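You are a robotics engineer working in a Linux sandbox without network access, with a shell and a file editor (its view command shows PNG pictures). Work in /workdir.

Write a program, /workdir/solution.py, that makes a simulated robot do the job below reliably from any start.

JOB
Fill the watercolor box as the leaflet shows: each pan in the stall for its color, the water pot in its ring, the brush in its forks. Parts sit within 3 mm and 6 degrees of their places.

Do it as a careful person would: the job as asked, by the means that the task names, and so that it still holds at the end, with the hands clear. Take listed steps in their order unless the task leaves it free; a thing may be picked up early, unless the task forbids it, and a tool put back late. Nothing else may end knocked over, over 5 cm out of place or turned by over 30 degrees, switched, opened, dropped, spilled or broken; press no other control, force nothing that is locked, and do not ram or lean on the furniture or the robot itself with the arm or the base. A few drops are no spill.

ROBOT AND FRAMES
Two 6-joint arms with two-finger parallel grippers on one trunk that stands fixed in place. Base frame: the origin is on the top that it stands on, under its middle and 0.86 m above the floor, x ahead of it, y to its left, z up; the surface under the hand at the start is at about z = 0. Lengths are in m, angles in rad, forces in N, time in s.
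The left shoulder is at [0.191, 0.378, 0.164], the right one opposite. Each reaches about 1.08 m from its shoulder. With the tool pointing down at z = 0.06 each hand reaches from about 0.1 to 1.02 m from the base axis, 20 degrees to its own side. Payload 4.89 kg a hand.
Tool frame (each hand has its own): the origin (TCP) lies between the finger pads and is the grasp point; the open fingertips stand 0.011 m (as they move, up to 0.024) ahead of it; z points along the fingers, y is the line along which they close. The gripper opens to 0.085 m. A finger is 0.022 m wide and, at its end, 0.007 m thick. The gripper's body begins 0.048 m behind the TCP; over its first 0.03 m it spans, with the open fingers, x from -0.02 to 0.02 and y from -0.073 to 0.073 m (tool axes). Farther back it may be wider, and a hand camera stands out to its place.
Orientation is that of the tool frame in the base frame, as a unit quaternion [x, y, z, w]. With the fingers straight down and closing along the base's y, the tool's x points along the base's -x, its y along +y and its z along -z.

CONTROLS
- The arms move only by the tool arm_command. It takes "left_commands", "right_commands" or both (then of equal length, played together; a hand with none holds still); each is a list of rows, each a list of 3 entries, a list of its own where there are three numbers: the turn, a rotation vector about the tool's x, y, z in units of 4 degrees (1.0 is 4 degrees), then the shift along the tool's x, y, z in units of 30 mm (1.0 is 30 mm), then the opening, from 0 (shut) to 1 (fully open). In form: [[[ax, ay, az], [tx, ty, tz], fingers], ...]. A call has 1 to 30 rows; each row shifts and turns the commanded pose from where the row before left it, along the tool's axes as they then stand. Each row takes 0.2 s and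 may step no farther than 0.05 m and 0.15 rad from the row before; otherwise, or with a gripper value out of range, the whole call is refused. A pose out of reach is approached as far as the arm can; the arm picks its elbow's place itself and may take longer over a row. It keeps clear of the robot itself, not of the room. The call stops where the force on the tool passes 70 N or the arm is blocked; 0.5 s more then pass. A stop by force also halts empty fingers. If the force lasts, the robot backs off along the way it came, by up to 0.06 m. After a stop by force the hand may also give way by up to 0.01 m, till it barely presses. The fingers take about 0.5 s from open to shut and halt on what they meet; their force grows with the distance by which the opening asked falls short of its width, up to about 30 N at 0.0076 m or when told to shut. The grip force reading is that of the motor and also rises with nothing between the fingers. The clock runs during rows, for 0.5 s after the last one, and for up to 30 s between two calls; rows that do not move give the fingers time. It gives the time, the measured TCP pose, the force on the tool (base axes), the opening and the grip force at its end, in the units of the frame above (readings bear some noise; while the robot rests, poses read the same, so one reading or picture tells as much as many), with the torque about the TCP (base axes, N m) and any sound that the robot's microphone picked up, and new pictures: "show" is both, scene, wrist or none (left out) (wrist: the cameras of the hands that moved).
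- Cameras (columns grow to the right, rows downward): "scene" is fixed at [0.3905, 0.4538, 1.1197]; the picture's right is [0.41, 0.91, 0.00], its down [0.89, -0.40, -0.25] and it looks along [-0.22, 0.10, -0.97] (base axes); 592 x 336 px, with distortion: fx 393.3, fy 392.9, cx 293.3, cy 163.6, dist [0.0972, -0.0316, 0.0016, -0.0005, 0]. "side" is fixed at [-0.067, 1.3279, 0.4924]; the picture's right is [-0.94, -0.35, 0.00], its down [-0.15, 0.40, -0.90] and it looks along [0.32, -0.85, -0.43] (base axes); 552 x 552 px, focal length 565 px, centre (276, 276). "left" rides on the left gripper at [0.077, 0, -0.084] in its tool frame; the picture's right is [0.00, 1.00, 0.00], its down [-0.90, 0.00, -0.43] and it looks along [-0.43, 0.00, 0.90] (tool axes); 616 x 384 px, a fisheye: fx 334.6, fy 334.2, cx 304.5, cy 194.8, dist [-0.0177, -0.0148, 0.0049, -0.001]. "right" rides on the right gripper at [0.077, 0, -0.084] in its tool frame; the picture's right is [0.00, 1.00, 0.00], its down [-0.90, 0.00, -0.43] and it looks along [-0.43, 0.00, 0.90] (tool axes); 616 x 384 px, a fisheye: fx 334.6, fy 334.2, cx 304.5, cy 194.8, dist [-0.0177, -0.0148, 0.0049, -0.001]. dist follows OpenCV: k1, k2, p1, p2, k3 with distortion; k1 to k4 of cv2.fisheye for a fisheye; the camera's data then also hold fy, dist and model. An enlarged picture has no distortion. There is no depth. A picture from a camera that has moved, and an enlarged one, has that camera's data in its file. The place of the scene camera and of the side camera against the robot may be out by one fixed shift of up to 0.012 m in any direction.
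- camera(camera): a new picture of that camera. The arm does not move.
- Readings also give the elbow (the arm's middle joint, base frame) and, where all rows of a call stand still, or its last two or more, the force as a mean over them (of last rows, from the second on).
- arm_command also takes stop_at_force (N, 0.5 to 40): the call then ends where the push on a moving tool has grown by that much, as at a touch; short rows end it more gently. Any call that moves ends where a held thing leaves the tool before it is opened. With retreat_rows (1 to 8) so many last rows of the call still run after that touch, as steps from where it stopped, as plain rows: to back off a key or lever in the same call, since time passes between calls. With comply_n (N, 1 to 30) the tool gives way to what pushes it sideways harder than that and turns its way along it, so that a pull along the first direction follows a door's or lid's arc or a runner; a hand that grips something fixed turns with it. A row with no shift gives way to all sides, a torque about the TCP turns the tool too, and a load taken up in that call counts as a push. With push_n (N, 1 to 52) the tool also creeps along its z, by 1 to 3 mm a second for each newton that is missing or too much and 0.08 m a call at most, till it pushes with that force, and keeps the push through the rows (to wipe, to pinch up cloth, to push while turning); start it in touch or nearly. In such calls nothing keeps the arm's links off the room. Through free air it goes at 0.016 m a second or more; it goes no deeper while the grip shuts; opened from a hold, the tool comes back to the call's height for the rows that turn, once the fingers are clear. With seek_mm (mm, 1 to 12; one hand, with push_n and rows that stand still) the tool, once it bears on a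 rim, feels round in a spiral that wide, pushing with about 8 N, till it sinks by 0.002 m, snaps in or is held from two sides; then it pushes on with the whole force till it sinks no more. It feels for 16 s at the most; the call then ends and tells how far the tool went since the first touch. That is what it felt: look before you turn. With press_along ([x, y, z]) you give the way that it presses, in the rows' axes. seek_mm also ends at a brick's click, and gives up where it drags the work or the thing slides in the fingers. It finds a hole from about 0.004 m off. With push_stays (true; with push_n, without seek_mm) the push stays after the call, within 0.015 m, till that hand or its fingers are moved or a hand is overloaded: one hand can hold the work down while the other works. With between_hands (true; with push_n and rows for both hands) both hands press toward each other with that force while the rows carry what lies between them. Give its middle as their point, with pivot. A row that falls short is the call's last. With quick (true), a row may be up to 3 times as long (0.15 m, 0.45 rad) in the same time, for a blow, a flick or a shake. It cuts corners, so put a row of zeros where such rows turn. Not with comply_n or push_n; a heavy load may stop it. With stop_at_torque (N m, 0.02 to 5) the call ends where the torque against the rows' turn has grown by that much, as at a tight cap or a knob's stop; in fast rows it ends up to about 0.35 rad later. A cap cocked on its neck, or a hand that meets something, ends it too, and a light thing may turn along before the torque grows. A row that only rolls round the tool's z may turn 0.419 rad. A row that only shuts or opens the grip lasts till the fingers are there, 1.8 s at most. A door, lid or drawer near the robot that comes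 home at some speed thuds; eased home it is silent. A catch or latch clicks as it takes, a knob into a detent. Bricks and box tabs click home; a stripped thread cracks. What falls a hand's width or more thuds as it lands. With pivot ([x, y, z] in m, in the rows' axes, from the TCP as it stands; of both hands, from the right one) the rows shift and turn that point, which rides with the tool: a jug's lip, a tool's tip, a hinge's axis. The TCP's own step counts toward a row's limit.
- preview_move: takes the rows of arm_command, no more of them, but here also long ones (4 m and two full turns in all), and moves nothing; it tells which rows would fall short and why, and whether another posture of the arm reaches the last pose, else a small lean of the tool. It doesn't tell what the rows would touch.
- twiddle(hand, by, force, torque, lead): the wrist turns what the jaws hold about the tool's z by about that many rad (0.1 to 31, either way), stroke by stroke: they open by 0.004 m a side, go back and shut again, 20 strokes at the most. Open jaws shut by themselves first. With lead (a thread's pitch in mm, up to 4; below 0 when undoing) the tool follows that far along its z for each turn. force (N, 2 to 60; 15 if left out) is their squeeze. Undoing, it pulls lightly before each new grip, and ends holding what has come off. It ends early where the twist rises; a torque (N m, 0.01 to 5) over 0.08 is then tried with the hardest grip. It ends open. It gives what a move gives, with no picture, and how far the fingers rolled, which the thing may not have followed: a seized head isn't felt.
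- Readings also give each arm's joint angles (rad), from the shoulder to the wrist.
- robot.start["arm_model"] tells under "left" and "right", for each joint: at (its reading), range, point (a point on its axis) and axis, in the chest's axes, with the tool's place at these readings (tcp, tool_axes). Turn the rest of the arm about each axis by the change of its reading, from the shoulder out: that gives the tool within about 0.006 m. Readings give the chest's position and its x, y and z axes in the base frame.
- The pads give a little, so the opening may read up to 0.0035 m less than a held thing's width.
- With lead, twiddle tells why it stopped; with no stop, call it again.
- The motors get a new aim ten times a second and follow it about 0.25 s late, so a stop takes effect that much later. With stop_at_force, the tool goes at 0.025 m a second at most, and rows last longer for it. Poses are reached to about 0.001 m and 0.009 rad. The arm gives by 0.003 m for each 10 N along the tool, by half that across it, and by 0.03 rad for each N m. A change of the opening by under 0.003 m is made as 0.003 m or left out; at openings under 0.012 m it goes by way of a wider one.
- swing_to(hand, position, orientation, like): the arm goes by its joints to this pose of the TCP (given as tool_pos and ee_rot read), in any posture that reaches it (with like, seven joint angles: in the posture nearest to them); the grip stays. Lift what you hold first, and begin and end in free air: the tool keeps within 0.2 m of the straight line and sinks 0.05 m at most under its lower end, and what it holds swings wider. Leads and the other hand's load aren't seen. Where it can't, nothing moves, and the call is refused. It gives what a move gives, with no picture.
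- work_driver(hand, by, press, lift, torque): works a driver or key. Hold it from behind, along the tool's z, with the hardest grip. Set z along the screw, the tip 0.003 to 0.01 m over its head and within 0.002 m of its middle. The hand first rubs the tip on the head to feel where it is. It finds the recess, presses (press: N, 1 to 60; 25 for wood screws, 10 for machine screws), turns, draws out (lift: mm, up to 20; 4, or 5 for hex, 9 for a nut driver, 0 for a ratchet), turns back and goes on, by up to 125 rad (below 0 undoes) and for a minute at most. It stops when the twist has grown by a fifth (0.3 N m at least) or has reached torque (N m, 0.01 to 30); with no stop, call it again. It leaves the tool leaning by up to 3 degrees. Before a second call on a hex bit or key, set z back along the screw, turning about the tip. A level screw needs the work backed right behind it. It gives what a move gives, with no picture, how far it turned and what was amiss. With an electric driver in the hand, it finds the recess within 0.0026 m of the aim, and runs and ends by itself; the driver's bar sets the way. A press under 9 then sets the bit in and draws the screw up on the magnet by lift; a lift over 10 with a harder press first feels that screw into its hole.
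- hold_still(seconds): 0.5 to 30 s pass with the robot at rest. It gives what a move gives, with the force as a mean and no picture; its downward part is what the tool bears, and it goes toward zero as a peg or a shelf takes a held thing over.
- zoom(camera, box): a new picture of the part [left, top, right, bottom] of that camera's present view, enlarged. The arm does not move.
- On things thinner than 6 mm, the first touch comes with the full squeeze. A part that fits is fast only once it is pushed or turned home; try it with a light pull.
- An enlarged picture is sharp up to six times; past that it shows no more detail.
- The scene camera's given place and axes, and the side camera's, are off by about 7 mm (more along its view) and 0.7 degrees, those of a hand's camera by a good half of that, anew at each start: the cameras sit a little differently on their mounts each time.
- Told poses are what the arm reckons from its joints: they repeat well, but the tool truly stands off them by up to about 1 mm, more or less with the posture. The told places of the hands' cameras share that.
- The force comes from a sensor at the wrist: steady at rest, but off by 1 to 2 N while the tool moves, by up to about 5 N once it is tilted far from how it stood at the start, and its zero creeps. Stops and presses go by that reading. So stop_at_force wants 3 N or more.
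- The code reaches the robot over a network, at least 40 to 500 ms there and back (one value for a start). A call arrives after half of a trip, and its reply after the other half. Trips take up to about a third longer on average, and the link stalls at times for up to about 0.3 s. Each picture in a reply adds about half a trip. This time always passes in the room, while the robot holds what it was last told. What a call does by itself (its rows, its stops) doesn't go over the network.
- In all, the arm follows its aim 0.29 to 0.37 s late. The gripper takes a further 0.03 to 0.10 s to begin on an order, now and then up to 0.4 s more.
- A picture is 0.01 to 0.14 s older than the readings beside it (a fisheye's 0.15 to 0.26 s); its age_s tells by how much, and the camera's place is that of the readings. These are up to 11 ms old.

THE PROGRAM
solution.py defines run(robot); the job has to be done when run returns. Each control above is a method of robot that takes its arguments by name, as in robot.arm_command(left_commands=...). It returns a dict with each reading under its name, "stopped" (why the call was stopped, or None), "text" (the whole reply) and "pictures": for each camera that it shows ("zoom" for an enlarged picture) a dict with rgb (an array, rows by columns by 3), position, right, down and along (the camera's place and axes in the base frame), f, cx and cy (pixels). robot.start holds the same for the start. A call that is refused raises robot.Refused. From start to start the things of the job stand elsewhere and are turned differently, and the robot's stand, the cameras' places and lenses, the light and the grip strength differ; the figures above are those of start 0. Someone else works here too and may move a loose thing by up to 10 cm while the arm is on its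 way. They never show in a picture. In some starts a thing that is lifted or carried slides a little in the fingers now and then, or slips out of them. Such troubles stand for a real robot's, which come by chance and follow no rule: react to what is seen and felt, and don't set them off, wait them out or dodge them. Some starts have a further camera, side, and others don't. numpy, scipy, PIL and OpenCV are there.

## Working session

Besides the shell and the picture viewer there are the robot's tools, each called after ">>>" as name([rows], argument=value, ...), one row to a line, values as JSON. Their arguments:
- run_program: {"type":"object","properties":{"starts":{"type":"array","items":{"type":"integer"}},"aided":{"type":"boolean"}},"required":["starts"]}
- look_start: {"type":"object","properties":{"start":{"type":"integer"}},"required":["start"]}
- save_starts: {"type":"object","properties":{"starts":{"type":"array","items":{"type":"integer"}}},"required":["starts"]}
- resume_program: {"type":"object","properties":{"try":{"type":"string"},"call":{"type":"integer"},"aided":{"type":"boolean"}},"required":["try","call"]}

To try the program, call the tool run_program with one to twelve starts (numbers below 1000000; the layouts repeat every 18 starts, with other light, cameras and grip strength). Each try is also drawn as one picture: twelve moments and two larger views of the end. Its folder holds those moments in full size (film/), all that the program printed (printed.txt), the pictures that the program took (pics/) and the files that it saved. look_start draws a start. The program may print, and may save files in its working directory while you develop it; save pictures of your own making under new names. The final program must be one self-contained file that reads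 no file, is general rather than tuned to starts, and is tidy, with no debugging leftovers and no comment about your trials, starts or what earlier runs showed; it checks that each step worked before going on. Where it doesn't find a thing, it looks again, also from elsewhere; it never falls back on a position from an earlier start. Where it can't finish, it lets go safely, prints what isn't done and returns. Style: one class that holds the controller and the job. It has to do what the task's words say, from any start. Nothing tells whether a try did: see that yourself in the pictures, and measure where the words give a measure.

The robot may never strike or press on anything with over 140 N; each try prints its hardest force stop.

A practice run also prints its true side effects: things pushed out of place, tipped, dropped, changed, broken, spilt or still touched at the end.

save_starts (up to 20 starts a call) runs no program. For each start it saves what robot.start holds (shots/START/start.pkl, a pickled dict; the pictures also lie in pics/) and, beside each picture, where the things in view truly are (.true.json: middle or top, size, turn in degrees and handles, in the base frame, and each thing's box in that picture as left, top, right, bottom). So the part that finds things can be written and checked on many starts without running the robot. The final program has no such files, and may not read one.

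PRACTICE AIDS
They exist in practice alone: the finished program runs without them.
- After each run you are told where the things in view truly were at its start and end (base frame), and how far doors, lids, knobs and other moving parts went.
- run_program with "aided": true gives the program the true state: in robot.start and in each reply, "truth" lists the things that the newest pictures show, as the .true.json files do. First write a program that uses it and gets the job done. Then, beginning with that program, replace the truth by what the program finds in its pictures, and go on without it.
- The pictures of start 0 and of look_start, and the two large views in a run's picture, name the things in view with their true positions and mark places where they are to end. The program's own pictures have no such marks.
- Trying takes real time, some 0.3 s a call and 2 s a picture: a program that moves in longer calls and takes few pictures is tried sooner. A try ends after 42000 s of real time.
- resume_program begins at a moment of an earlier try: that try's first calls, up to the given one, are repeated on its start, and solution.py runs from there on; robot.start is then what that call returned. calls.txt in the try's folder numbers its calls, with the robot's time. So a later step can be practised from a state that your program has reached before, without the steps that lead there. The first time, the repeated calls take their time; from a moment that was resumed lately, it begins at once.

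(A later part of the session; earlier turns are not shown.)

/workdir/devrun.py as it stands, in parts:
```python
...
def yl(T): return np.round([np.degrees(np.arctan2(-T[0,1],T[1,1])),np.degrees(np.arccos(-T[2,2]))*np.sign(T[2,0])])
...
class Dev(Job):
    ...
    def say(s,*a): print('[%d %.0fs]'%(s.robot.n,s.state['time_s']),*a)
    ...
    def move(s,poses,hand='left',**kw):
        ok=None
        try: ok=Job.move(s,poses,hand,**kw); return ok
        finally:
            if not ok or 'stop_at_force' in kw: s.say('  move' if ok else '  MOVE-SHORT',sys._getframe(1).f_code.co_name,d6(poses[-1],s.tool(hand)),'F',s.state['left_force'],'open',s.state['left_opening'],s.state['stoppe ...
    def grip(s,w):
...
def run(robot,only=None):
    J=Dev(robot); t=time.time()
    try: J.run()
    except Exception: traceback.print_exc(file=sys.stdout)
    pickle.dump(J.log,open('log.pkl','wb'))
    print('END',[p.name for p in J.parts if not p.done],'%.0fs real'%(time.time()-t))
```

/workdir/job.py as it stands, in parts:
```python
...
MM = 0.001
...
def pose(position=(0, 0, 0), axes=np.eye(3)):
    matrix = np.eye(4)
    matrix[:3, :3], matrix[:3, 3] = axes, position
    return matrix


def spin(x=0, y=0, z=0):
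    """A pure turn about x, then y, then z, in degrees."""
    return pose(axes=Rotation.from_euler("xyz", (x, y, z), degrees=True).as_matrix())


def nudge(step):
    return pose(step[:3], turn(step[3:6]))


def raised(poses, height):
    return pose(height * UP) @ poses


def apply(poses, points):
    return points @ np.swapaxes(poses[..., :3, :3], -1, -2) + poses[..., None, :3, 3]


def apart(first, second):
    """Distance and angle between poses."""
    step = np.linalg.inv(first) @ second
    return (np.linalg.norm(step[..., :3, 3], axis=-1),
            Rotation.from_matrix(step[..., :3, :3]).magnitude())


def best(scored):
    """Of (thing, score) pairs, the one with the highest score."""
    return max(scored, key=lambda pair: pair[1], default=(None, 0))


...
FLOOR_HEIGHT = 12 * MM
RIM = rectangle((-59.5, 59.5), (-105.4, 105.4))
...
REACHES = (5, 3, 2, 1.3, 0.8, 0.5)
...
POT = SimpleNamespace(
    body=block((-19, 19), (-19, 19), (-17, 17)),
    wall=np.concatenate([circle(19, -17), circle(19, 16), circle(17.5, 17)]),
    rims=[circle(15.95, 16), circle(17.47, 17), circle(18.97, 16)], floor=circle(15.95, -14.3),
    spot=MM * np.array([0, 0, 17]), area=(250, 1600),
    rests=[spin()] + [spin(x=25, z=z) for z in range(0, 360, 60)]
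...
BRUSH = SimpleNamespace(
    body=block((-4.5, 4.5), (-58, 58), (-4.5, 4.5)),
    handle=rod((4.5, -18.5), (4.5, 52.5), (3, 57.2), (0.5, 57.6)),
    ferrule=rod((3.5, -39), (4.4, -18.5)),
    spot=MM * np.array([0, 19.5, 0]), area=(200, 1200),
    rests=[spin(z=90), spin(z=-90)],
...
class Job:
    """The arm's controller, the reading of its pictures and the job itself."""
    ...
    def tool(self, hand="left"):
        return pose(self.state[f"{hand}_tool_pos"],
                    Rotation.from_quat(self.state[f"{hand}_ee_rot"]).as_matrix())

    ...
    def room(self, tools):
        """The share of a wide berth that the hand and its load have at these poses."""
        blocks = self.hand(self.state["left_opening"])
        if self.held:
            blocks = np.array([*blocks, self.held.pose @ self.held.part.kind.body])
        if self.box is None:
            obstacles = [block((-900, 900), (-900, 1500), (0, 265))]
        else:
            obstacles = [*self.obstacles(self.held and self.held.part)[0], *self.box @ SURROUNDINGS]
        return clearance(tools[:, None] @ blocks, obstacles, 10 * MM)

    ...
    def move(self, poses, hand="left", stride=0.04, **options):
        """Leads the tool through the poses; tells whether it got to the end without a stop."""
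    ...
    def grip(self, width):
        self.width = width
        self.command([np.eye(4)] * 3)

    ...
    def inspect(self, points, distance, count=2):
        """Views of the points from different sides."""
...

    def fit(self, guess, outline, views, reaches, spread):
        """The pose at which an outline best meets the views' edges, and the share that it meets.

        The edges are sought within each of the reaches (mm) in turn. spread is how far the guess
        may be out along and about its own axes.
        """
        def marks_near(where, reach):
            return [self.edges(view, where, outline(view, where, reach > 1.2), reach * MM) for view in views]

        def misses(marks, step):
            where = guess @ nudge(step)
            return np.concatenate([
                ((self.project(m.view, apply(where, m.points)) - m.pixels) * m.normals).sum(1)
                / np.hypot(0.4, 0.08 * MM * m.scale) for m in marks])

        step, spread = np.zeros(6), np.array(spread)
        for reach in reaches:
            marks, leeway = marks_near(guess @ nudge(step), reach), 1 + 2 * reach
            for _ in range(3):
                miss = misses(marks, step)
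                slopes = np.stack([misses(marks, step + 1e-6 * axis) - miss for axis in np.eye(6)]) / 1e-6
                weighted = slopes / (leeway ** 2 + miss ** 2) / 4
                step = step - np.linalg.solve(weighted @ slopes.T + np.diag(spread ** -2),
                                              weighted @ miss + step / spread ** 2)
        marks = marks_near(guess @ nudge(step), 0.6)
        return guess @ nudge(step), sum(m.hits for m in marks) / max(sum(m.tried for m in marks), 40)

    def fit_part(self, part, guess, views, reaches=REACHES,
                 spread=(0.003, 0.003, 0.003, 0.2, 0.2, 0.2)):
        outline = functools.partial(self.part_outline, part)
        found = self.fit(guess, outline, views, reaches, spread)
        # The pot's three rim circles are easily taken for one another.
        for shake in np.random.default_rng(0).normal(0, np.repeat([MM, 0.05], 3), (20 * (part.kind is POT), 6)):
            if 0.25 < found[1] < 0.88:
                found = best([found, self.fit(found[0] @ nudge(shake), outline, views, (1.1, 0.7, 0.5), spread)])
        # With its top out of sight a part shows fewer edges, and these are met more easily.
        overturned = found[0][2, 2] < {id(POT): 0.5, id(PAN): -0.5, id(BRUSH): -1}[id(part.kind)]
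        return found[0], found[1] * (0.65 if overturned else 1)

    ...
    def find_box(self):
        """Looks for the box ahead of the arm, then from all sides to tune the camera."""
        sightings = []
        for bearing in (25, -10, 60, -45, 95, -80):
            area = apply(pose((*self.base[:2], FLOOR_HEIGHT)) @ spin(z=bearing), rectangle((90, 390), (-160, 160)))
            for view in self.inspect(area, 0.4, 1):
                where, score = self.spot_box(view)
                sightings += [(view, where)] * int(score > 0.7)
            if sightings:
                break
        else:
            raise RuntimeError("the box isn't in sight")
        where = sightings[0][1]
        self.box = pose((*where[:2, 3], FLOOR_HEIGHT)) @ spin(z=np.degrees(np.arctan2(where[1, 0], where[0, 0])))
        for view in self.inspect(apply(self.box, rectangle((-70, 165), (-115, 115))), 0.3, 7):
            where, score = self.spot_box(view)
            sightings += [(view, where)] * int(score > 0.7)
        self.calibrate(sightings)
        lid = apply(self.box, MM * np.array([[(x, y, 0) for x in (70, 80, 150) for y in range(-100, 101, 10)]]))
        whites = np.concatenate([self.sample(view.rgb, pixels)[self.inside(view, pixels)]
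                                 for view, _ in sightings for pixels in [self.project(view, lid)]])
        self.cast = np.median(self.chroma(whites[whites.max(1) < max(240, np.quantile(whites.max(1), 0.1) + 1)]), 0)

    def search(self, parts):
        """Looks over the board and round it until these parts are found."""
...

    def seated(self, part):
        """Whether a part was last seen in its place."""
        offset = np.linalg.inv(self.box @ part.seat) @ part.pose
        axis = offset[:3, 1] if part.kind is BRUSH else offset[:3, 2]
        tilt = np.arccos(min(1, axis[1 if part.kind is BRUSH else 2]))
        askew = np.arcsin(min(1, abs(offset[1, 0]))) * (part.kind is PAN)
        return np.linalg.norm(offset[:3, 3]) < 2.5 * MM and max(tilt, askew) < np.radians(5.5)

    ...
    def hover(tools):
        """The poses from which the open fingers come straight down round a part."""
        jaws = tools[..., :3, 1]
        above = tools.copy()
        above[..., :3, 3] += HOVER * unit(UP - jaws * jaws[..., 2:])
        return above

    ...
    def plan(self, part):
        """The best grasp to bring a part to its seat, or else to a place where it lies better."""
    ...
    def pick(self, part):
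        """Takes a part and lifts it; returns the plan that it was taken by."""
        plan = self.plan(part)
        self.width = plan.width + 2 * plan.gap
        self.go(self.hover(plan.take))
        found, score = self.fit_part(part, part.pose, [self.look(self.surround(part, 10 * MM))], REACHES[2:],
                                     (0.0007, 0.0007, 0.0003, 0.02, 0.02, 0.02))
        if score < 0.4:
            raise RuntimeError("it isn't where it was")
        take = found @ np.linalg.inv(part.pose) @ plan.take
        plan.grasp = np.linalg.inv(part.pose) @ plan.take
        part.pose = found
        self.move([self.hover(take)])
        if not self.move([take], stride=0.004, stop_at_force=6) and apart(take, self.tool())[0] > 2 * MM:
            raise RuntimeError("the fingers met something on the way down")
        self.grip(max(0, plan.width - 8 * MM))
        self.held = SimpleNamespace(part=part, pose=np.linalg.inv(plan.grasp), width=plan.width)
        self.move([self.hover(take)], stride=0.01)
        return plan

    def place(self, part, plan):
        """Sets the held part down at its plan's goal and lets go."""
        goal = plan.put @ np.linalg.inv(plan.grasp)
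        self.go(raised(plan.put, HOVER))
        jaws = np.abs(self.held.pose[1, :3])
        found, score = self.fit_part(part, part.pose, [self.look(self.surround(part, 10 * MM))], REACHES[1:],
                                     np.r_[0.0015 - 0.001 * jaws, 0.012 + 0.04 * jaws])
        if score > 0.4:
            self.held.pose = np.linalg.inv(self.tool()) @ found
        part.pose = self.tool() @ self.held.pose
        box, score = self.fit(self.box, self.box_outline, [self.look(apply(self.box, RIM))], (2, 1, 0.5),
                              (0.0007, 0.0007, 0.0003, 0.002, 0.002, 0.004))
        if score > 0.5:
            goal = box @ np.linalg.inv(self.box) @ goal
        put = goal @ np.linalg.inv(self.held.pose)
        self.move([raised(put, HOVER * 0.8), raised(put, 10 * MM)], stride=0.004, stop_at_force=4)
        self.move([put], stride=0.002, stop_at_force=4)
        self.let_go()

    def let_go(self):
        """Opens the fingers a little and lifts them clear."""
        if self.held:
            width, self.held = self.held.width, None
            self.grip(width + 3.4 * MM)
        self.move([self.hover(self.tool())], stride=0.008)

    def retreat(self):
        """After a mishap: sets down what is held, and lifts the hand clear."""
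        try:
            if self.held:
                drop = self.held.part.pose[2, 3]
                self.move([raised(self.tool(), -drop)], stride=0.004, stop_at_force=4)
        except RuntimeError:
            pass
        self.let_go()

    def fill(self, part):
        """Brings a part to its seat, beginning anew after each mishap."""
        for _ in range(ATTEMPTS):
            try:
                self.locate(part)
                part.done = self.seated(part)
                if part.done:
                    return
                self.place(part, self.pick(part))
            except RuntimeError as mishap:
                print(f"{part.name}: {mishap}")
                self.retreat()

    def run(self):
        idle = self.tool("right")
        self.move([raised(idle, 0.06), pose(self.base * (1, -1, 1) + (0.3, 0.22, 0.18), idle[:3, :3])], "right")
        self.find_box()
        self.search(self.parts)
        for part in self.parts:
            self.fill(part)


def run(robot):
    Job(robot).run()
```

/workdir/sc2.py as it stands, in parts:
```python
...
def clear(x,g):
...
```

```bash
cd /workdir && python - <<'EOF'
s=open('job.py').read()
def rep(a,b,n=1):
    global s
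    assert s.count(a)>=1,a
    s=s.replace(a,b)
rep('''    def fit(self, guess, outline, views, reaches, spread):''','''    def fit(self, guess, outline, views, reaches, spread, start=None):''')
rep('''        step, spread = np.zeros(6), np.array(spread)
''','''        step, spread = np.zeros(6) if start is None else offset(guess, start), np.array(spread)
''')
rep('''def raised(''','''def offset(first, second):
    """The step that nudges the first pose to the second."""
    step = np.linalg.inv(first) @ second
    return np.r_[step[:3, 3], Rotation.from_matrix(step[:3, :3]).as_rotvec()]


def raised(''')
rep('''        for shake in np.random.default_rng(0).normal(0, np.repeat([MM, 0.05], 3), (20 * (part.kind is POT), 6)):
            if 0.25 < found[1] < 0.88:
                found = best([found, self.fit(found[0] @ nudge(shake), outline, views, (1.1, 0.7, 0.5), spread)])
''','''        shakes = np.random.default_rng(0).normal(0, np.minimum(spread, np.repeat([MM, 0.05], 3)), (20, 6))
        for shake in shakes:
            if part.kind is POT and 0.35 < found[1] < 0.88:
                found = best([found, self.fit(guess, outline, views, (1.1, 0.7, 0.5), spread, found[0] @ nudge(shake))])
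''')
rep("offset = np.linalg.inv(self.box @ part.seat) @ part.pose","error = np.linalg.inv(self.box @ part.seat) @ part.pose")
rep("offset[:3, 1] if part.kind is BRUSH else offset[:3, 2]","error[:3, 1] if part.kind is BRUSH else error[:3, 2]")
rep("abs(offset[1, 0])","abs(error[1, 0])")
rep("np.linalg.norm(offset[:3, 3])","np.linalg.norm(error[:3, 3])")
rep('''def raised(''','''def levelled(where, height):
    """A pose set upright at this height."""
    return pose((*where[:2, 3], height)) @ spin(z=np.degrees(np.arctan2(where[1, 0], where[0, 0])))


def raised(''')
rep('''        where = sightings[0][1]
        self.box = pose((*where[:2, 3], FLOOR_HEIGHT)) @ spin(z=np.degrees(np.arctan2(where[1, 0], where[0, 0])))
''','''        self.box = levelled(sightings[0][1], FLOOR_HEIGHT)
''')
rep('''            goal = box @ np.linalg.inv(self.box) @ goal
''','''            goal = box @ np.linalg.inv(self.box) @ goal
            self.box = levelled(box, self.box[2, 3])
''')
rep('''        if self.held:
            self.held.part.pose = self.tool() @ self.held.pose
            if abs(self.state["left_opening"] - self.held.width + 1.2 * MM) > 3.2 * MM:
                self.held = None
                raise RuntimeError("it isn't between the fingers")
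''','''        if self.held:
            self.held.part.pose = self.tool() @ self.held.pose
            if not -4 * MM < self.state["left_opening"] - self.held.width < 2 * MM:
                self.held = None
                raise RuntimeError("it isn't held as it should be")
''')
rep('''        self.grip(max(0, plan.width - 8 * MM))
        self.held = SimpleNamespace(part=part, pose=np.linalg.inv(plan.grasp), width=plan.width)
''','''        self.held = SimpleNamespace(part=part, pose=np.linalg.inv(plan.grasp), width=plan.width)
        self.grip(max(0, plan.width - 8 * MM))
''')
a=s.index("    def let_go(self)"); b=s.index("    def fill(self")
s=s[:a]+'''    def let_go(self):
        """Opens the fingers a little and lifts them clear."""
        self.held = None
        self.grip(self.state["left_opening"] + 3.4 * MM)
        self.move([self.hover(self.tool())], stride=0.008)

    def retreat(self):
        """After a mishap: sets down whatever is between the fingers and lifts them clear."""
        self.held = None
        self.grip(self.width)
        if self.state["left_opening"] > self.width + 2.5 * MM:
            self.move([raised(self.tool(), 10 * MM - self.tool()[2, 3])], stride=0.004, stop_at_force=4)
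        self.let_go()

'''+s[b:]
a=s.index("    def run(self)"); b=s.index("def run(robot)")
s=s[:a]+'''    def review(self):
        """Looks over the filled box; a part that doesn't show in its seat is no longer done."""
        views = self.inspect(apply(self.box, RIM), 0.22)
        for part in self.parts:
            if part.done:
                found, score = self.fit_part(part, part.pose, views, REACHES[2:], (0.001,) * 3 + (0.02,) * 3)
                part.done = score > 0.35 and apart(found, part.pose)[0] < 2 * MM

    def work(self):
        idle = self.tool("right")
        self.move([raised(idle, 0.06), pose(self.base * (1, -1, 1) + (0.3, 0.22, 0.18), idle[:3, :3])], "right")
        self.find_box()
        self.search(self.parts)
        for last in (False, False, True):
            for part in self.parts:
                if not part.done:
                    self.fill(part)
            if not last:
                self.review()
            if all(part.done for part in self.parts):
                return

    def run(self):
        try:
            self.work()
        except (RuntimeError, self.robot.Refused) as trouble:
            print(f"Stopped: {trouble}")
            self.retreat()
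        left = [part.name for part in self.parts if not part.done]
        print(f"Not in place: {', '.join(left)}." if left else "The box is filled.")


'''+s[b:]
open('job.py','w').write(s)
s=open('devrun.py').read()
s=s.replace("s.state['stopped'] or '')","s.state['stopped'] or '', '' if ok else (s.state['left_joint angles'], yl(poses[-1]), poses[-1][:3,3]*1000, [l for l in s.state['text'].split('\\n') if ': [' not in l and not l.startswith(('time_s','left_op','left_gr','right_op','right_gr'))]))")
s=s.replace("    def seated(s","    def review(s):\n        Job.review(s); s.say('REVIEW',[p.name for p in s.parts if not p.done])\n    def seated(s")
s=s.replace("'%.0fs real'%(time.time()-t))","'%.0fs real, %.0fs cpu'%(time.time()-t,time.process_time()))")
open('devrun.py','w').write(s)
EOF
python -c "import solution"
```

```text
(no output)
```

>>> run_program(starts=[14,6,17,9])

```text
start 14: the program ran to its end; ended at 640 s after 317 calls; force stops 0; side effects: none; picture: runs/013_start14/film.png
truly, at the start (base frame, m): paint pan middle [0.397, 0.351, 0.016], turned -88.0 degrees; paint pan middle [0.294, 0.726, 0.016], turned 91.0 degrees; paint pan middle [0.264, 0.249, 0.016], turned 44.0 degrees; paint pan middle [0.136, 0.718, 0.012], turned -179.0 degrees; paint pan middle [0.298, 0.771, 0.016], turned -119.0 degrees; paint pan middle [0.364, 0.218, 0.016], turned -172.0 degrees; paint pan middle [0.39, 0.798, 0.016], turned -73.0 degrees; paint pan middle [0.23, 0.308, 0.016], turned -153.0 degrees; paint pan middle [0.357, 0.661, 0.016], turned -72.0 degrees; paint pan middle [0.406, 0.276, 0.014], turned 131.0 degrees; water pot middle [0.157, 0.846, 0.021], turned -143.0 degrees; pocket brush middle [0.356, 0.308, 0.013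], turned -90.0 degrees; glass mulling slab middle [0.52, -0.05, 0.005], turned -90.0 degrees; rinsing jar middle [0.49, 0.23, 0.05], turned 90.0 degrees; glass muller middle [0.33, -0.05, 0.05], turned 90.0 degrees; ink bottle middle [0.767, 0.063, 0.321], turned -89.0 degrees
truly, at the end (base frame, m): paint pan middle [0.262, 0.605, 0.02], turned 90.0 degrees; paint pan middle [0.262, 0.576, 0.02], turned 90.0 degrees; paint pan middle [0.262, 0.548, 0.02], turned 90.0 degrees; paint pan middle [0.262, 0.52, 0.02], turned -90.0 degrees; paint pan middle [0.262, 0.492, 0.02], turned 90.0 degrees; paint pan middle [0.2, 0.604, 0.02], turned -90.0 degrees; paint pan middle [0.2, 0.576, 0.02], turned 90.0 degrees; paint pan middle [0.2, 0.548, 0.02], turned -90.0 degrees; paint pan middle [0.2, 0.52, 0.02], turned -90.0 degrees; paint pan middle [0.2, 0.493, 0.02], turned -90.0 degrees; water pot middle [0.255, 0.445, 0.029], turned 16.0 degrees; pocket brush middle [0.232, 0.531, 0.028], turned -89.0 degrees; watercolor box middle [0.28, 0.52, 0.02], turned -90.0 degrees; watercolor parts board middle [0.28, 0.52, 0.006], turned -90.0 degrees; painting bench top left drawer middle [0.277, 0.68, -0.13], slid to 0.0 (shut 0.0, open 0.601); watercolor leaflet middle [0.552, 0.548, 0.133], turned -86.0 degrees
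truly, parts that move: ultrasonic run key slides from 0 (shut) to 4 (open) mm: -0 at the start, -0 to -0 on the way, -0 at the end; painting bench top left drawer slides from 0 (shut) to 601 (open) mm: 0 at the start, 0 to 0 on the way, 0 at the end; painting bench top right drawer slides from 0 (shut) to 601 (open) mm: 0 at the start, 0 to 0 on the way, 0 at the end; painting bench bottom left drawer slides from 0 (shut) to 601 (open) mm: 0 at the start, 0 to 0 on the way, 0 at the end

[304 622s]   fit place [304] 0.84 [229.7 532.8  66.3] [-0.9  0.1 -0.  -0.4  0.  -0.2]
[305 622s]   box [305] 0.85 [-0.2 -0.1  0.3  0.  -0.  -0.1]
[306 626s]   move place [ 0.8  0.7  0.6  0.  -0.2  0. ] F [1.1, 0.1, 1.1] open 0.009  
[307 628s]   move place [ 0.1 -0.5 -0.4  0.  -0.2  0. ] F [1.2, 0.0, 0.9] open 0.009  
[308 630s]   grip 12.4 -> 12.1 0.1 [1.0, 0.1, 1.3]
[312 636s]   MOVE-SHORT inspect [ -3.7  33.7  16.7 -19.2  -1.9   1.8] F [1.2, 0.9, 1.7] open 0.0121  ([-0.993, -0.942, 0.0, 2.623, 1.731, 1.663, -2.365], array([-80.,  25.]), array([243.46, 457.75, 118.64]), ["left hand out of reach, approached as far as the arm can: row 3 (row 3: the arm would meet the robot's body; short by 0.012 m and 0.105 rad)"])
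[313 636s]   fit <genexpr> [311, 313] 0.85 [231.2 532.1  26.9] [ 0.9 -0.4 -4.8  2.  -3.   0.5]
[313 636s]   fit <genexpr> [311, 313] 0.79 [231.  531.8  30.9] [ 0.7 -0.6 -0.8 -1.8 15.1  0.2]
[313 636s] SEATED brush [ 1.1 -0.8 -1.4] up [-0.    2.06] yaw 0.4
[314 637s]   MOVE-SHORT inspect [ 1.2 20.1 -0.  -4.5  1.   1.6] F [0.9, 0.9, 1.6] open 0.0121  ([-0.993, -0.942, 0.0, 2.623, 1.731, 1.663, -2.367], array([-80.,  10.]), array([238.67, 471.36, 135.32]), ["left hand out of reach, approached as far as the arm can: row 1 (row 1: the arm would meet the robot's body; short by 0.02 m and 0.087 rad)"])
[317 639s]   fit review [315, 317] 0.80 [261.2 491.9  19. ] [-0.2 -0.5 -0.7  0.3 -0.4  0. ]
[317 639s]   fit review [315, 317] 0.71 [261.4 576.1  19.6] [ 0.4  0.1 -0.1 -0.  -0.1 -0.2]
[317 639s]   fit review [315, 317] 0.74 [261.4 520.3  19.6] [ 0.   0.1 -0.  -0.8  0.1 -0.1]
[317 639s]   fit review [315, 317] 0.81 [261.5 548.4  19.4] [ 0.4  0.  -0.5  0.1 -0.  -0. ]
[317 639s]   fit review [315, 317] 0.73 [261.4 605.2  19.6] [ 0.5  0.6 -0.4  0.2 -0.4  0. ]
[317 639s]   fit review [315, 317] 0.89 [198.7 492.6  18.9] [-0.4 -0.5 -0.5 -0.4  0.5 -0.2]
[317 639s]   fit review [315, 317] 0.95 [199.4 576.7  19.7] [ 0.   0.2 -0.2 -0.2  0.4  0. ]
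[317 639s]   fit review [315, 317] 0.84 [199.  520.1  19.4] [-0.  -0.3 -0.4 -0.3  0.1 -0.2]
[317 639s]   fit review [315, 317] 0.95 [199.  548.8  19.4] [ 0.1  0.1 -0.5 -0.1 -0.1  0. ]
[317 639s]   fit review [315, 317] 0.82 [199.  605.1  19.7] [ 0.4  0.5 -0.4  1.1 -0.1 -0. ]
[317 639s]   fit review [315, 317] 0.77 [254.  444.6  28.8] [ 1.2 -0.2  0.4  0.5  0.1  0. ]
[317 639s]   fit review [315, 317] 0.80 [231.  532.3  27.1] [-0.1  0.2  0.2 -0.2 -0.1 -0. ]
[317 639s] REVIEW []
The box is filled.
END [] 1183s real, 87s cpu

start 6: the program ran to its end; ended at 925 s after 467 calls; force stops 0; side effects: none; picture: runs/013_start6/film.png
truly, at the start (base frame, m): paint pan middle [0.275, 0.368, 0.016], turned -98.0 degrees; paint pan middle [0.234, 0.759, 0.016], turned 44.0 degrees; paint pan middle [0.273, 0.206, 0.015], turned 160.0 degrees; paint pan middle [0.357, 0.673, 0.016], turned -9.0 degrees; paint pan middle [0.145, 0.799, 0.012], turned -10.0 degrees; paint pan middle [0.305, 0.302, 0.016], turned -68.0 degrees; paint pan middle [0.321, 0.775, 0.016], turned 75.0 degrees; paint pan middle [0.208, 0.318, 0.016], turned 131.0 degrees; paint pan middle [0.214, 0.68, 0.016], turned -115.0 degrees; paint pan middle [0.182, 0.226, 0.016], turned -158.0 degrees; water pot middle [0.282, 0.838, 0.023], turned 8.0 degrees; pocket brush middle [0.356, 0.308, 0.013], turned -90.0 degrees; airbrush colour cup middle [0.38, 0.91, 0.016], turned 90.0 degrees; airbrush colour cup middle [0.38, 0.97, 0.016], turned 90.0 degrees; yellow t-shirt middle [0.242, 0.97, 0.032], its own corners (two of the hem, then the upper outer ends) [[0.186, 0.932, 0.001], [0.226, 0.953, 0.001], [0.322, 0.922, 0.005], [0.203, 1.061, 0.001]], the middle of its top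 edge [0.318, 1.017, 0.009], 23% lying open; ultrasonic run key middle [0.471, 0.858, 0.03], slid to -0.0 (shut 0.0, open 0.004)
truly, at the end (base frame, m): paint pan middle [0.262, 0.605, 0.02], turned 89.0 degrees; paint pan middle [0.262, 0.577, 0.02], turned 90.0 degrees; paint pan middle [0.262, 0.549, 0.02], turned 90.0 degrees; paint pan middle [0.262, 0.521, 0.02], turned -90.0 degrees; paint pan middle [0.262, 0.492, 0.02], turned -90.0 degrees; paint pan middle [0.199, 0.605, 0.02], turned 90.0 degrees; paint pan middle [0.2, 0.576, 0.02], turned 90.0 degrees; paint pan middle [0.2, 0.548, 0.02], turned -90.0 degrees; paint pan middle [0.199, 0.52, 0.02], turned -90.0 degrees; paint pan middle [0.2, 0.493, 0.02], turned -90.0 degrees; water pot middle [0.255, 0.445, 0.029], turned -176.0 degrees; pocket brush middle [0.231, 0.532, 0.028], turned -89.0 degrees; watercolor box middle [0.28, 0.52, 0.02], turned -90.0 degrees; watercolor parts board middle [0.28, 0.52, 0.006], turned -90.0 degrees; watercolor leaflet middle [0.549, 0.567, 0.133], turned -85.0 degrees; rinsing jar middle [0.49, 0.23, 0.05], turned 90.0 degrees
truly, parts that move: ultrasonic run key slides from 0 (shut) to 4 (open) mm: -0 at the start, -0 to -0 on the way, -0 at the end; painting bench top left drawer slides from 0 (shut) to 601 (open) mm: 0 at the start, 0 to 0 on the way, 0 at the end; painting bench top right drawer slides from 0 (shut) to 601 (open) mm: 0 at the start, 0 to 0 on the way, 0 at the end; painting bench bottom right drawer slides from 0 (shut) to 601 (open) mm: 0 at the start, 0 to 0 on the way, 0 at the end; painting bench bottom left drawer slides from 0 (shut) to 601 (open) mm: 0 at the start, 0 to 0 on the way, 0 at the end
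445 880s] REVIEW ['black pan']
[449 888s]   fit <genexpr> [447, 449] 0.65 [202.4 491.8  23.8] [ 0.9 -0.2  0.2  3.6 -3.5 -0.8]
[449 888s]   fit <genexpr> [447, 449] 0.54 [201.1 492.9  20.6] [-0.3  1.  -3.   3.1  2.1  0.2]
[449 888s]   detect black pan [447, 449] 0.66 [202. 492.  23.] up 1.00
[449 888s] NOT-SEATED black pan [ 1.6 -0.7  3.4] up [-3.06 -3.13] yaw 1.1
black pan: there is no way to take it
[450 892s]   grip 11.4 -> 10.8 0.0 [1.0, 2.0, 2.6]
[451 894s]   grip 14.2 -> 14.1 0.0 [1.1, 1.7, 2.8]
[456 903s]   fit <genexpr> [454, 456] 0.61 [202.3 491.5  23.1] [-0.  -0.3 -0.3  4.3 -0.4 -0.5]
[456 903s]   fit <genexpr> [454, 456] 0.76 [202.4 491.6  23.7] [ 0.1 -0.2  0.2  1.1 -0.1  0.1]
[456 903s] NOT-SEATED black pan [ 1.7 -0.9  3.6] up [-3.11 -4.19] yaw 1.0
black pan: there is no way to take it
[457 905s]   grip 14.2 -> 14.1 0.1 [1.4, 0.8, 3.0]
[458 907s]   grip 17.5 -> 18.1 0.0 [1.7, 0.7, 3.2]
[463 916s]   fit <genexpr> [461, 463] 0.17 [200.9 494.4  22.3] [-1.5  2.8 -1.4  3.3 -0.3  1. ]
[463 916s]   fit <genexpr> [461, 463] 0.55 [201.8 492.8  20.4] [-0.7  1.3 -3.3 -0.3  0.6  0.1]
[463 916s]   detect black pan [461, 463] 0.46 [201. 483.  20.] up 1.00
[463 916s]   fit level [461, 463] 0.18 [202.  493.1  20.1] [ 0.2  0.3  0.  -0.   0.   0.6]
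[463 916s] SEATED black pan [ 1.2  0.7 -0. ] up [-0. -0.] yaw 0.2
[467 924s]   fit review [465, 467] 0.71 [262.7 491.9  20.3] [-0.3  0.6  0.1 -0.6  0.3 -0.2]
[467 924s]   fit review [465, 467] 0.76 [262.9 576.   20. ] [-0.1  0.9 -0.  -1.9  0.7 -0.1]
[467 924s]   fit review [465, 467] 0.60 [263.4 520.4  21. ] [ 0.1  0.5  0.6  0.8 -0.4  0. ]
[467 924s]   fit review [465, 467] 0.72 [262.8 548.5  20.5] [-0.1  0.7  0.4  0.2  0.8  0.3]
[467 924s]   fit review [465, 467] 0.58 [263.8 604.1  20.3] [ 0.4  0.3  0.2 -1.5 -0.6 -0.4]
[467 924s]   fit review [465, 467] 0.81 [201.1 492.5  20.2] [-0.9 -0.6  0.2  0.1 -0.3  0.2]
[467 924s]   fit review [465, 467] 0.87 [201.6 576.   20.4] [ 0.3  0.   0.4 -1.2 -1.3 -0.2]
[467 924s]   fit review [465, 467] 0.81 [200.5 520.1  20. ] [ 0.1  0.   0.1 -0.  -1.2 -0.1]
[467 924s]   fit review [465, 467] 0.68 [201.1 548.4  20.1] [ 0.   0.4 -0.1  0.2 -0.6  0.2]
[467 924s]   fit review [465, 467] 0.64 [200.7 604.8  20.3] [ 0.3  0.2  0.1 -1.5 -0.5 -0.1]
[467 924s]   fit review [465, 467] 0.79 [256.1 444.7  30. ] [ 0.3 -0.4  0.4  0.2 -0.3  0. ]
[467 924s]   fit review [465, 467] 0.79 [231.8 532.7  27.8] [-0.2  0.6  1.2 -0.9 -0.1 -0. ]
[467 924s] REVIEW []
The box is filled.
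END [] 1701s real, 110s cpu

start 17: the program ran to its end; ended at 625 s after 315 calls; force stops 0; side effects: none; picture: runs/013_start17/film.png
truly, at the start (base frame, m): paint pan middle [0.165, 0.2, 0.013], turned 4.0 degrees; paint pan middle [0.145, 0.716, 0.012], turned -155.0 degrees; paint pan middle [0.195, 0.254, 0.016], turned 96.0 degrees; paint pan middle [0.348, 0.783, 0.016], turned 179.0 degrees; paint pan middle [0.264, 0.84, 0.013], turned -27.0 degrees; paint pan middle [0.215, 0.362, 0.016], turned 122.0 degrees; paint pan middle [0.248, 0.783, 0.016], turned 171.0 degrees; paint pan middle [0.289, 0.281, 0.016], turned -159.0 degrees; paint pan middle [0.258, 0.661, 0.016], turned -46.0 degrees; paint pan middle [0.41, 0.358, 0.012], turned 0.0 degrees; water pot middle [0.349, 0.846, 0.021], turned 16.0 degrees; pocket brush middle [0.356, 0.308, 0.013], turned -90.0 degrees; glass mulling slab middle [0.52, -0.05, 0.005], turned -90.0 degrees; airbrush colour cup middle [0.38, 0.91, 0.016], turned 90.0 degrees; glass muller middle [0.33, -0.05, 0.05], turned 90.0 degrees; airbrush colour cup middle [0.38, 0.97, 0.016], turned 90.0 degrees
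truly, at the end (base frame, m): paint pan middle [0.262, 0.604, 0.02], turned 90.0 degrees; paint pan middle [0.262, 0.576, 0.02], turned 90.0 degrees; paint pan middle [0.262, 0.548, 0.02], turned -90.0 degrees; paint pan middle [0.262, 0.52, 0.02], turned 90.0 degrees; paint pan middle [0.262, 0.492, 0.02], turned 90.0 degrees; paint pan middle [0.2, 0.605, 0.02], turned -90.0 degrees; paint pan middle [0.201, 0.576, 0.02], turned 90.0 degrees; paint pan middle [0.2, 0.549, 0.02], turned -90.0 degrees; paint pan middle [0.2, 0.52, 0.02], turned 90.0 degrees; paint pan middle [0.2, 0.492, 0.02], turned -90.0 degrees; water pot middle [0.255, 0.445, 0.029], turned 118.0 degrees; pocket brush middle [0.231, 0.532, 0.028], turned -90.0 degrees; watercolor box middle [0.28, 0.52, 0.02], turned -90.0 degrees; watercolor parts board middle [0.28, 0.52, 0.006], turned -90.0 degrees; glass muller middle [0.33, -0.05, 0.05], turned 90.0 degrees; watercolor leaflet middle [0.574, 0.594, 0.133], turned -90.0 degrees
truly, parts that move: ultrasonic run key slides from 0 (shut) to 4 (open) mm: -0 at the start, -0 to -0 on the way, -0 at the end
09s]   fit place [302] 0.79 [230.3 533.4  67.6] [-0.4 -0.3 -0.2 -0.6  0.   0. ]
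[303 609s]   box [303] 0.84 [ 0.4 -0.   0.3  0.  -0.  -0.1]
[304 612s]   move place [ 0.3  0.5  0.4 -0.  -0.1 -0.3] F [-0.4, -0.1, 0.1] open 0.0089  
[305 614s]   move place [ 0.2  0.3 -0.3  0.3  0.2  0.2] F [-0.2, 0.0, -0.2] open 0.0089  
[306 616s]   grip 12.3 -> 11.8 0.1 [-0.1, -0.1, 0.0]
[310 621s]   MOVE-SHORT inspect [ -3.4  32.1  15.5 -18.2  -1.8   1.7] F [-0.7, 0.2, -1.0] open 0.0118  ([-0.967, -0.934, 0.0, 2.628, 1.754, 1.677, -2.342], array([-80.,  25.]), array([244.39, 459.6 , 118.88]), ["left hand out of reach, approached as far as the arm can: row 3 (row 3: the arm would meet the robot's body; short by 0.012 m and 0.105 rad)"])
[311 621s]   fit <genexpr> [309, 311] 0.87 [231.3 534.7  29.5] [ 0.1  0.4 -2.4  3.2  2.5  0.2]
[311 621s]   fit <genexpr> [309, 311] 0.83 [231.3 533.7  31.3] [ 0.1 -0.6 -0.7 -1.6 15.8  0. ]
[311 621s] SEATED brush [0.2 0.7 1.1] up [0.   3.53] yaw 0.6
[312 623s]   MOVE-SHORT inspect [ 1.1 19.4 -1.1 -3.5  1.1  1.5] F [-0.5, 0.3, -0.8] open 0.0118  ([-0.969, -0.935, 0.0, 2.628, 1.754, 1.676, -2.344], array([-80.,  10.]), array([239.81, 472.39, 135.53]), ["left hand out of reach, approached as far as the arm can: row 1 (row 1: the arm would meet the robot's body; short by 0.019 m and 0.07 rad)"])
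[315 625s]   fit review [313, 315] 0.81 [262.6 492.8  19.4] [ 0.6 -0.3 -0.3  0.8  0.1 -0.1]
[315 625s]   fit review [313, 315] 0.76 [262.7 577.9  19.9] [ 0.4  0.3 -0.1  0.3  0.2 -0. ]
[315 625s]   fit review [313, 315] 0.73 [262.1 521.   20. ] [ 0.1 -0.3 -0.2 -0.7  0.  -0.1]
[315 625s]   fit review [313, 315] 0.84 [262.5 549.7  19.7] [ 0.1 -0.   0.   0.3  0.2 -0.1]
[315 625s]   fit review [313, 315] 0.86 [262.7 605.4  19.5] [ 0.2  0.2 -0.7 -1.4 -0.1 -0.1]
[315 625s]   fit review [313, 315] 0.82 [200.5 492.9  19.2] [-0.2 -0.3 -0.7  0.3  0.6 -0.3]
[315 625s]   fit review [313, 315] 0.84 [200.7 577.3  19.8] [-0.4 -0.   0.4 -2.1  1.   0.4]
[315 625s]   fit review [313, 315] 0.81 [200.3 521.2  19.5] [-0.   0.3 -0.3 -0.1  0.3 -0.5]
[315 625s]   fit review [313, 315] 0.91 [200.2 549.6  19.6] [-0.3 -0.3 -0.4  0.1  0.4 -0.2]
[315 625s]   fit review [313, 315] 0.89 [199.8 606.2  19.7] [-0.4  0.2 -0.3 -0.3 -0.   0.1]
[315 625s]   fit review [313, 315] 0.74 [255.5 446.3  29.4] [ 0.6  0.  -0.1  0.4  0.6  0. ]
[315 625s]   fit review [313, 315] 0.80 [231.2 534.5  28.6] [-0.1 -0.2 -0.9 -1.  -0.  -0. ]
[315 625s] REVIEW []
The box is filled.
END [] 1180s real, 78s cpu

start 9: the program ran to its end; ended at 665 s after 335 calls; force stops 0; side effects: none; picture: runs/013_start9/film.png
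truly, at the start (base frame, m): paint pan middle [0.405, 0.377, 0.015], turned 121.0 degrees; paint pan middle [0.279, 0.782, 0.016], turned -89.0 degrees; paint pan middle [0.143, 0.227, 0.008], turned -167.0 degrees; paint pan middle [0.302, 0.669, 0.016], turned -129.0 degrees; paint pan middle [0.197, 0.729, 0.016], turned 26.0 degrees; paint pan middle [0.258, 0.271, 0.016], turned 22.0 degrees; paint pan middle [0.13, 0.722, 0.008], turned -54.0 degrees; paint pan middle [0.344, 0.199, 0.013], turned -146.0 degrees; paint pan middle [0.264, 0.841, 0.013], turned 33.0 degrees; paint pan middle [0.184, 0.323, 0.016], turned -37.0 degrees; water pot middle [0.388, 0.775, 0.025], turned -137.0 degrees; pocket brush middle [0.356, 0.308, 0.013], turned -90.0 degrees; glass mulling slab middle [0.52, -0.05, 0.005], turned -90.0 degrees; airbrush colour cup middle [0.38, 0.91, 0.016], turned 90.0 degrees; glass muller middle [0.33, -0.05, 0.05], turned 90.0 degrees; airbrush colour cup middle [0.38, 0.97, 0.016], turned 90.0 degrees
truly, at the end (base frame, m): paint pan middle [0.261, 0.603, 0.02], turned 90.0 degrees; paint pan middle [0.261, 0.576, 0.02], turned -90.0 degrees; paint pan middle [0.261, 0.548, 0.02], turned -89.0 degrees; paint pan middle [0.262, 0.519, 0.02], turned -90.0 degrees; paint pan middle [0.261, 0.492, 0.02], turned -90.0 degrees; paint pan middle [0.199, 0.604, 0.02], turned 90.0 degrees; paint pan middle [0.199, 0.575, 0.02], turned -90.0 degrees; paint pan middle [0.199, 0.547, 0.02], turned -90.0 degrees; paint pan middle [0.199, 0.519, 0.02], turned -90.0 degrees; paint pan middle [0.2, 0.491, 0.02], turned -90.0 degrees; water pot middle [0.254, 0.445, 0.029], turned 104.0 degrees; pocket brush middle [0.23, 0.532, 0.028], turned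 -90.0 degrees; watercolor box middle [0.279, 0.52, 0.02], turned -90.0 degrees; watercolor parts board middle [0.28, 0.52, 0.006], turned -90.0 degrees; glass muller middle [0.33, -0.05, 0.05], turned 90.0 degrees; watercolor leaflet middle [0.574, 0.58, 0.133], turned -98.0 degrees
truly, parts that move: ultrasonic run key slides from 0 (shut) to 4 (open) mm: -0 at the start, -0 to -0 on the way, -0 at the end
648s]   fit place [322] 0.82 [228.3 530.7  67.7] [-1.1 -0.3 -0.  -0.   0.   0.1]
[323 648s]   box [323] 0.84 [-0.3  0.1  0.2  0.  -0.  -0.1]
[324 651s]   move place [-0.4  0.8 -0.   0.2 -0.  -0. ] F [0.4, -0.3, 0.4] open 0.0088  
[325 654s]   move place [ 0.1  0.1 -0.  -0.1  0.3 -0. ] F [0.4, 0.1, 0.2] open 0.0088  
[326 655s]   grip 12.2 -> 12.1 0.0 [0.3, 0.1, 0.3]
[330 661s]   MOVE-SHORT inspect [ -4.   35.   17.7 -19.9  -2.2   1.8] F [0.9, 0.7, -0.2] open 0.0121  ([-1.023, -0.951, 0.0, 2.616, 1.709, 1.651, -2.396], array([-80.,  25.]), array([242.64, 457.36, 119.6 ]), ["left hand out of reach, approached as far as the arm can: row 2 (row 2: the arm would meet the robot's body; short by 0.004 m and 0.035 rad)"])
[331 661s]   fit <genexpr> [329, 331] 0.87 [229.4 532.3  29.4] [-0.1  0.3 -3.2  3.1 -1.9 -0.5]
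[331 661s]   fit <genexpr> [329, 331] 0.79 [229.2 531.3  31.5] [-0.2 -0.8 -1.2 -0.8 -9.2 -0.5]
[331 661s] SEATED brush [-0.1  0.3  0.5] up [-0.    2.96] yaw -0.4
[332 662s]   MOVE-SHORT inspect [ 0.5 21.9  1.2 -5.3  0.6  1.6] F [0.9, 0.4, 0.1] open 0.0121  ([-1.025, -0.951, 0.0, 2.616, 1.709, 1.651, -2.396], array([-80.,  10.]), array([238.1 , 470.45, 135.99]), ["left hand out of reach, approached as far as the arm can: row 1 (row 1: the arm would meet the robot's body; short by 0.022 m and 0.087 rad)"])
[335 664s]   fit review [333, 335] 0.79 [260.7 491.   19.6] [-0.4 -0.9 -0.7  0.9 -0.4  0.2]
[335 664s]   fit review [333, 335] 0.77 [260.5 575.8  20.2] [-0.8 -0.3 -0.1 -0.3 -0.1  0.1]
[335 664s]   fit review [333, 335] 0.74 [260.8 518.9  20.1] [-0.2 -0.6 -0.2 -0.6  0.1  0.2]
[335 664s]   fit review [333, 335] 0.72 [260.3 547.2  19.6] [-0.1 -0.7 -0.5  0.2 -0.   0.2]
[335 664s]   fit review [333, 335] 0.76 [260.3 603.1  19.5] [ 0.  -0.2 -0.7 -0.8 -0.8  0.1]
[335 664s]   fit review [333, 335] 0.88 [198.5 490.3  19.5] [-0.6 -0.8 -0.8  0.1  0.5 -0.1]
[335 664s]   fit review [333, 335] 0.96 [198.2 574.8  19.7] [-0.6 -0.1 -0.4 -0.5 -0.1  0.1]
[335 664s]   fit review [333, 335] 0.84 [197.9 518.7  19.7] [-0.9 -0.4 -0.6  0.  -0.2  0.2]
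[335 664s]   fit review [333, 335] 0.89 [197.8 546.8  19.8] [-0.4 -0.2 -0.3  0.7 -0.4  0.2]
[335 664s]   fit review [333, 335] 0.88 [197.7 603.7  19.9] [-0.1  0.4 -0.4  0.7 -0.3  0.1]
[335 664s]   fit review [333, 335] 0.74 [253.3 443.6  29.5] [-0.2 -0.6 -0.2  0.5  0.2  0. ]
[335 664s]   fit review [333, 335] 0.85 [229.3 532.2  28.3] [-0.1 -0.2 -1.1 -0.8 -0.1 -0. ]
[335 664s] REVIEW []
The box is filled.
END [] 1248s real, 89s cpu
```

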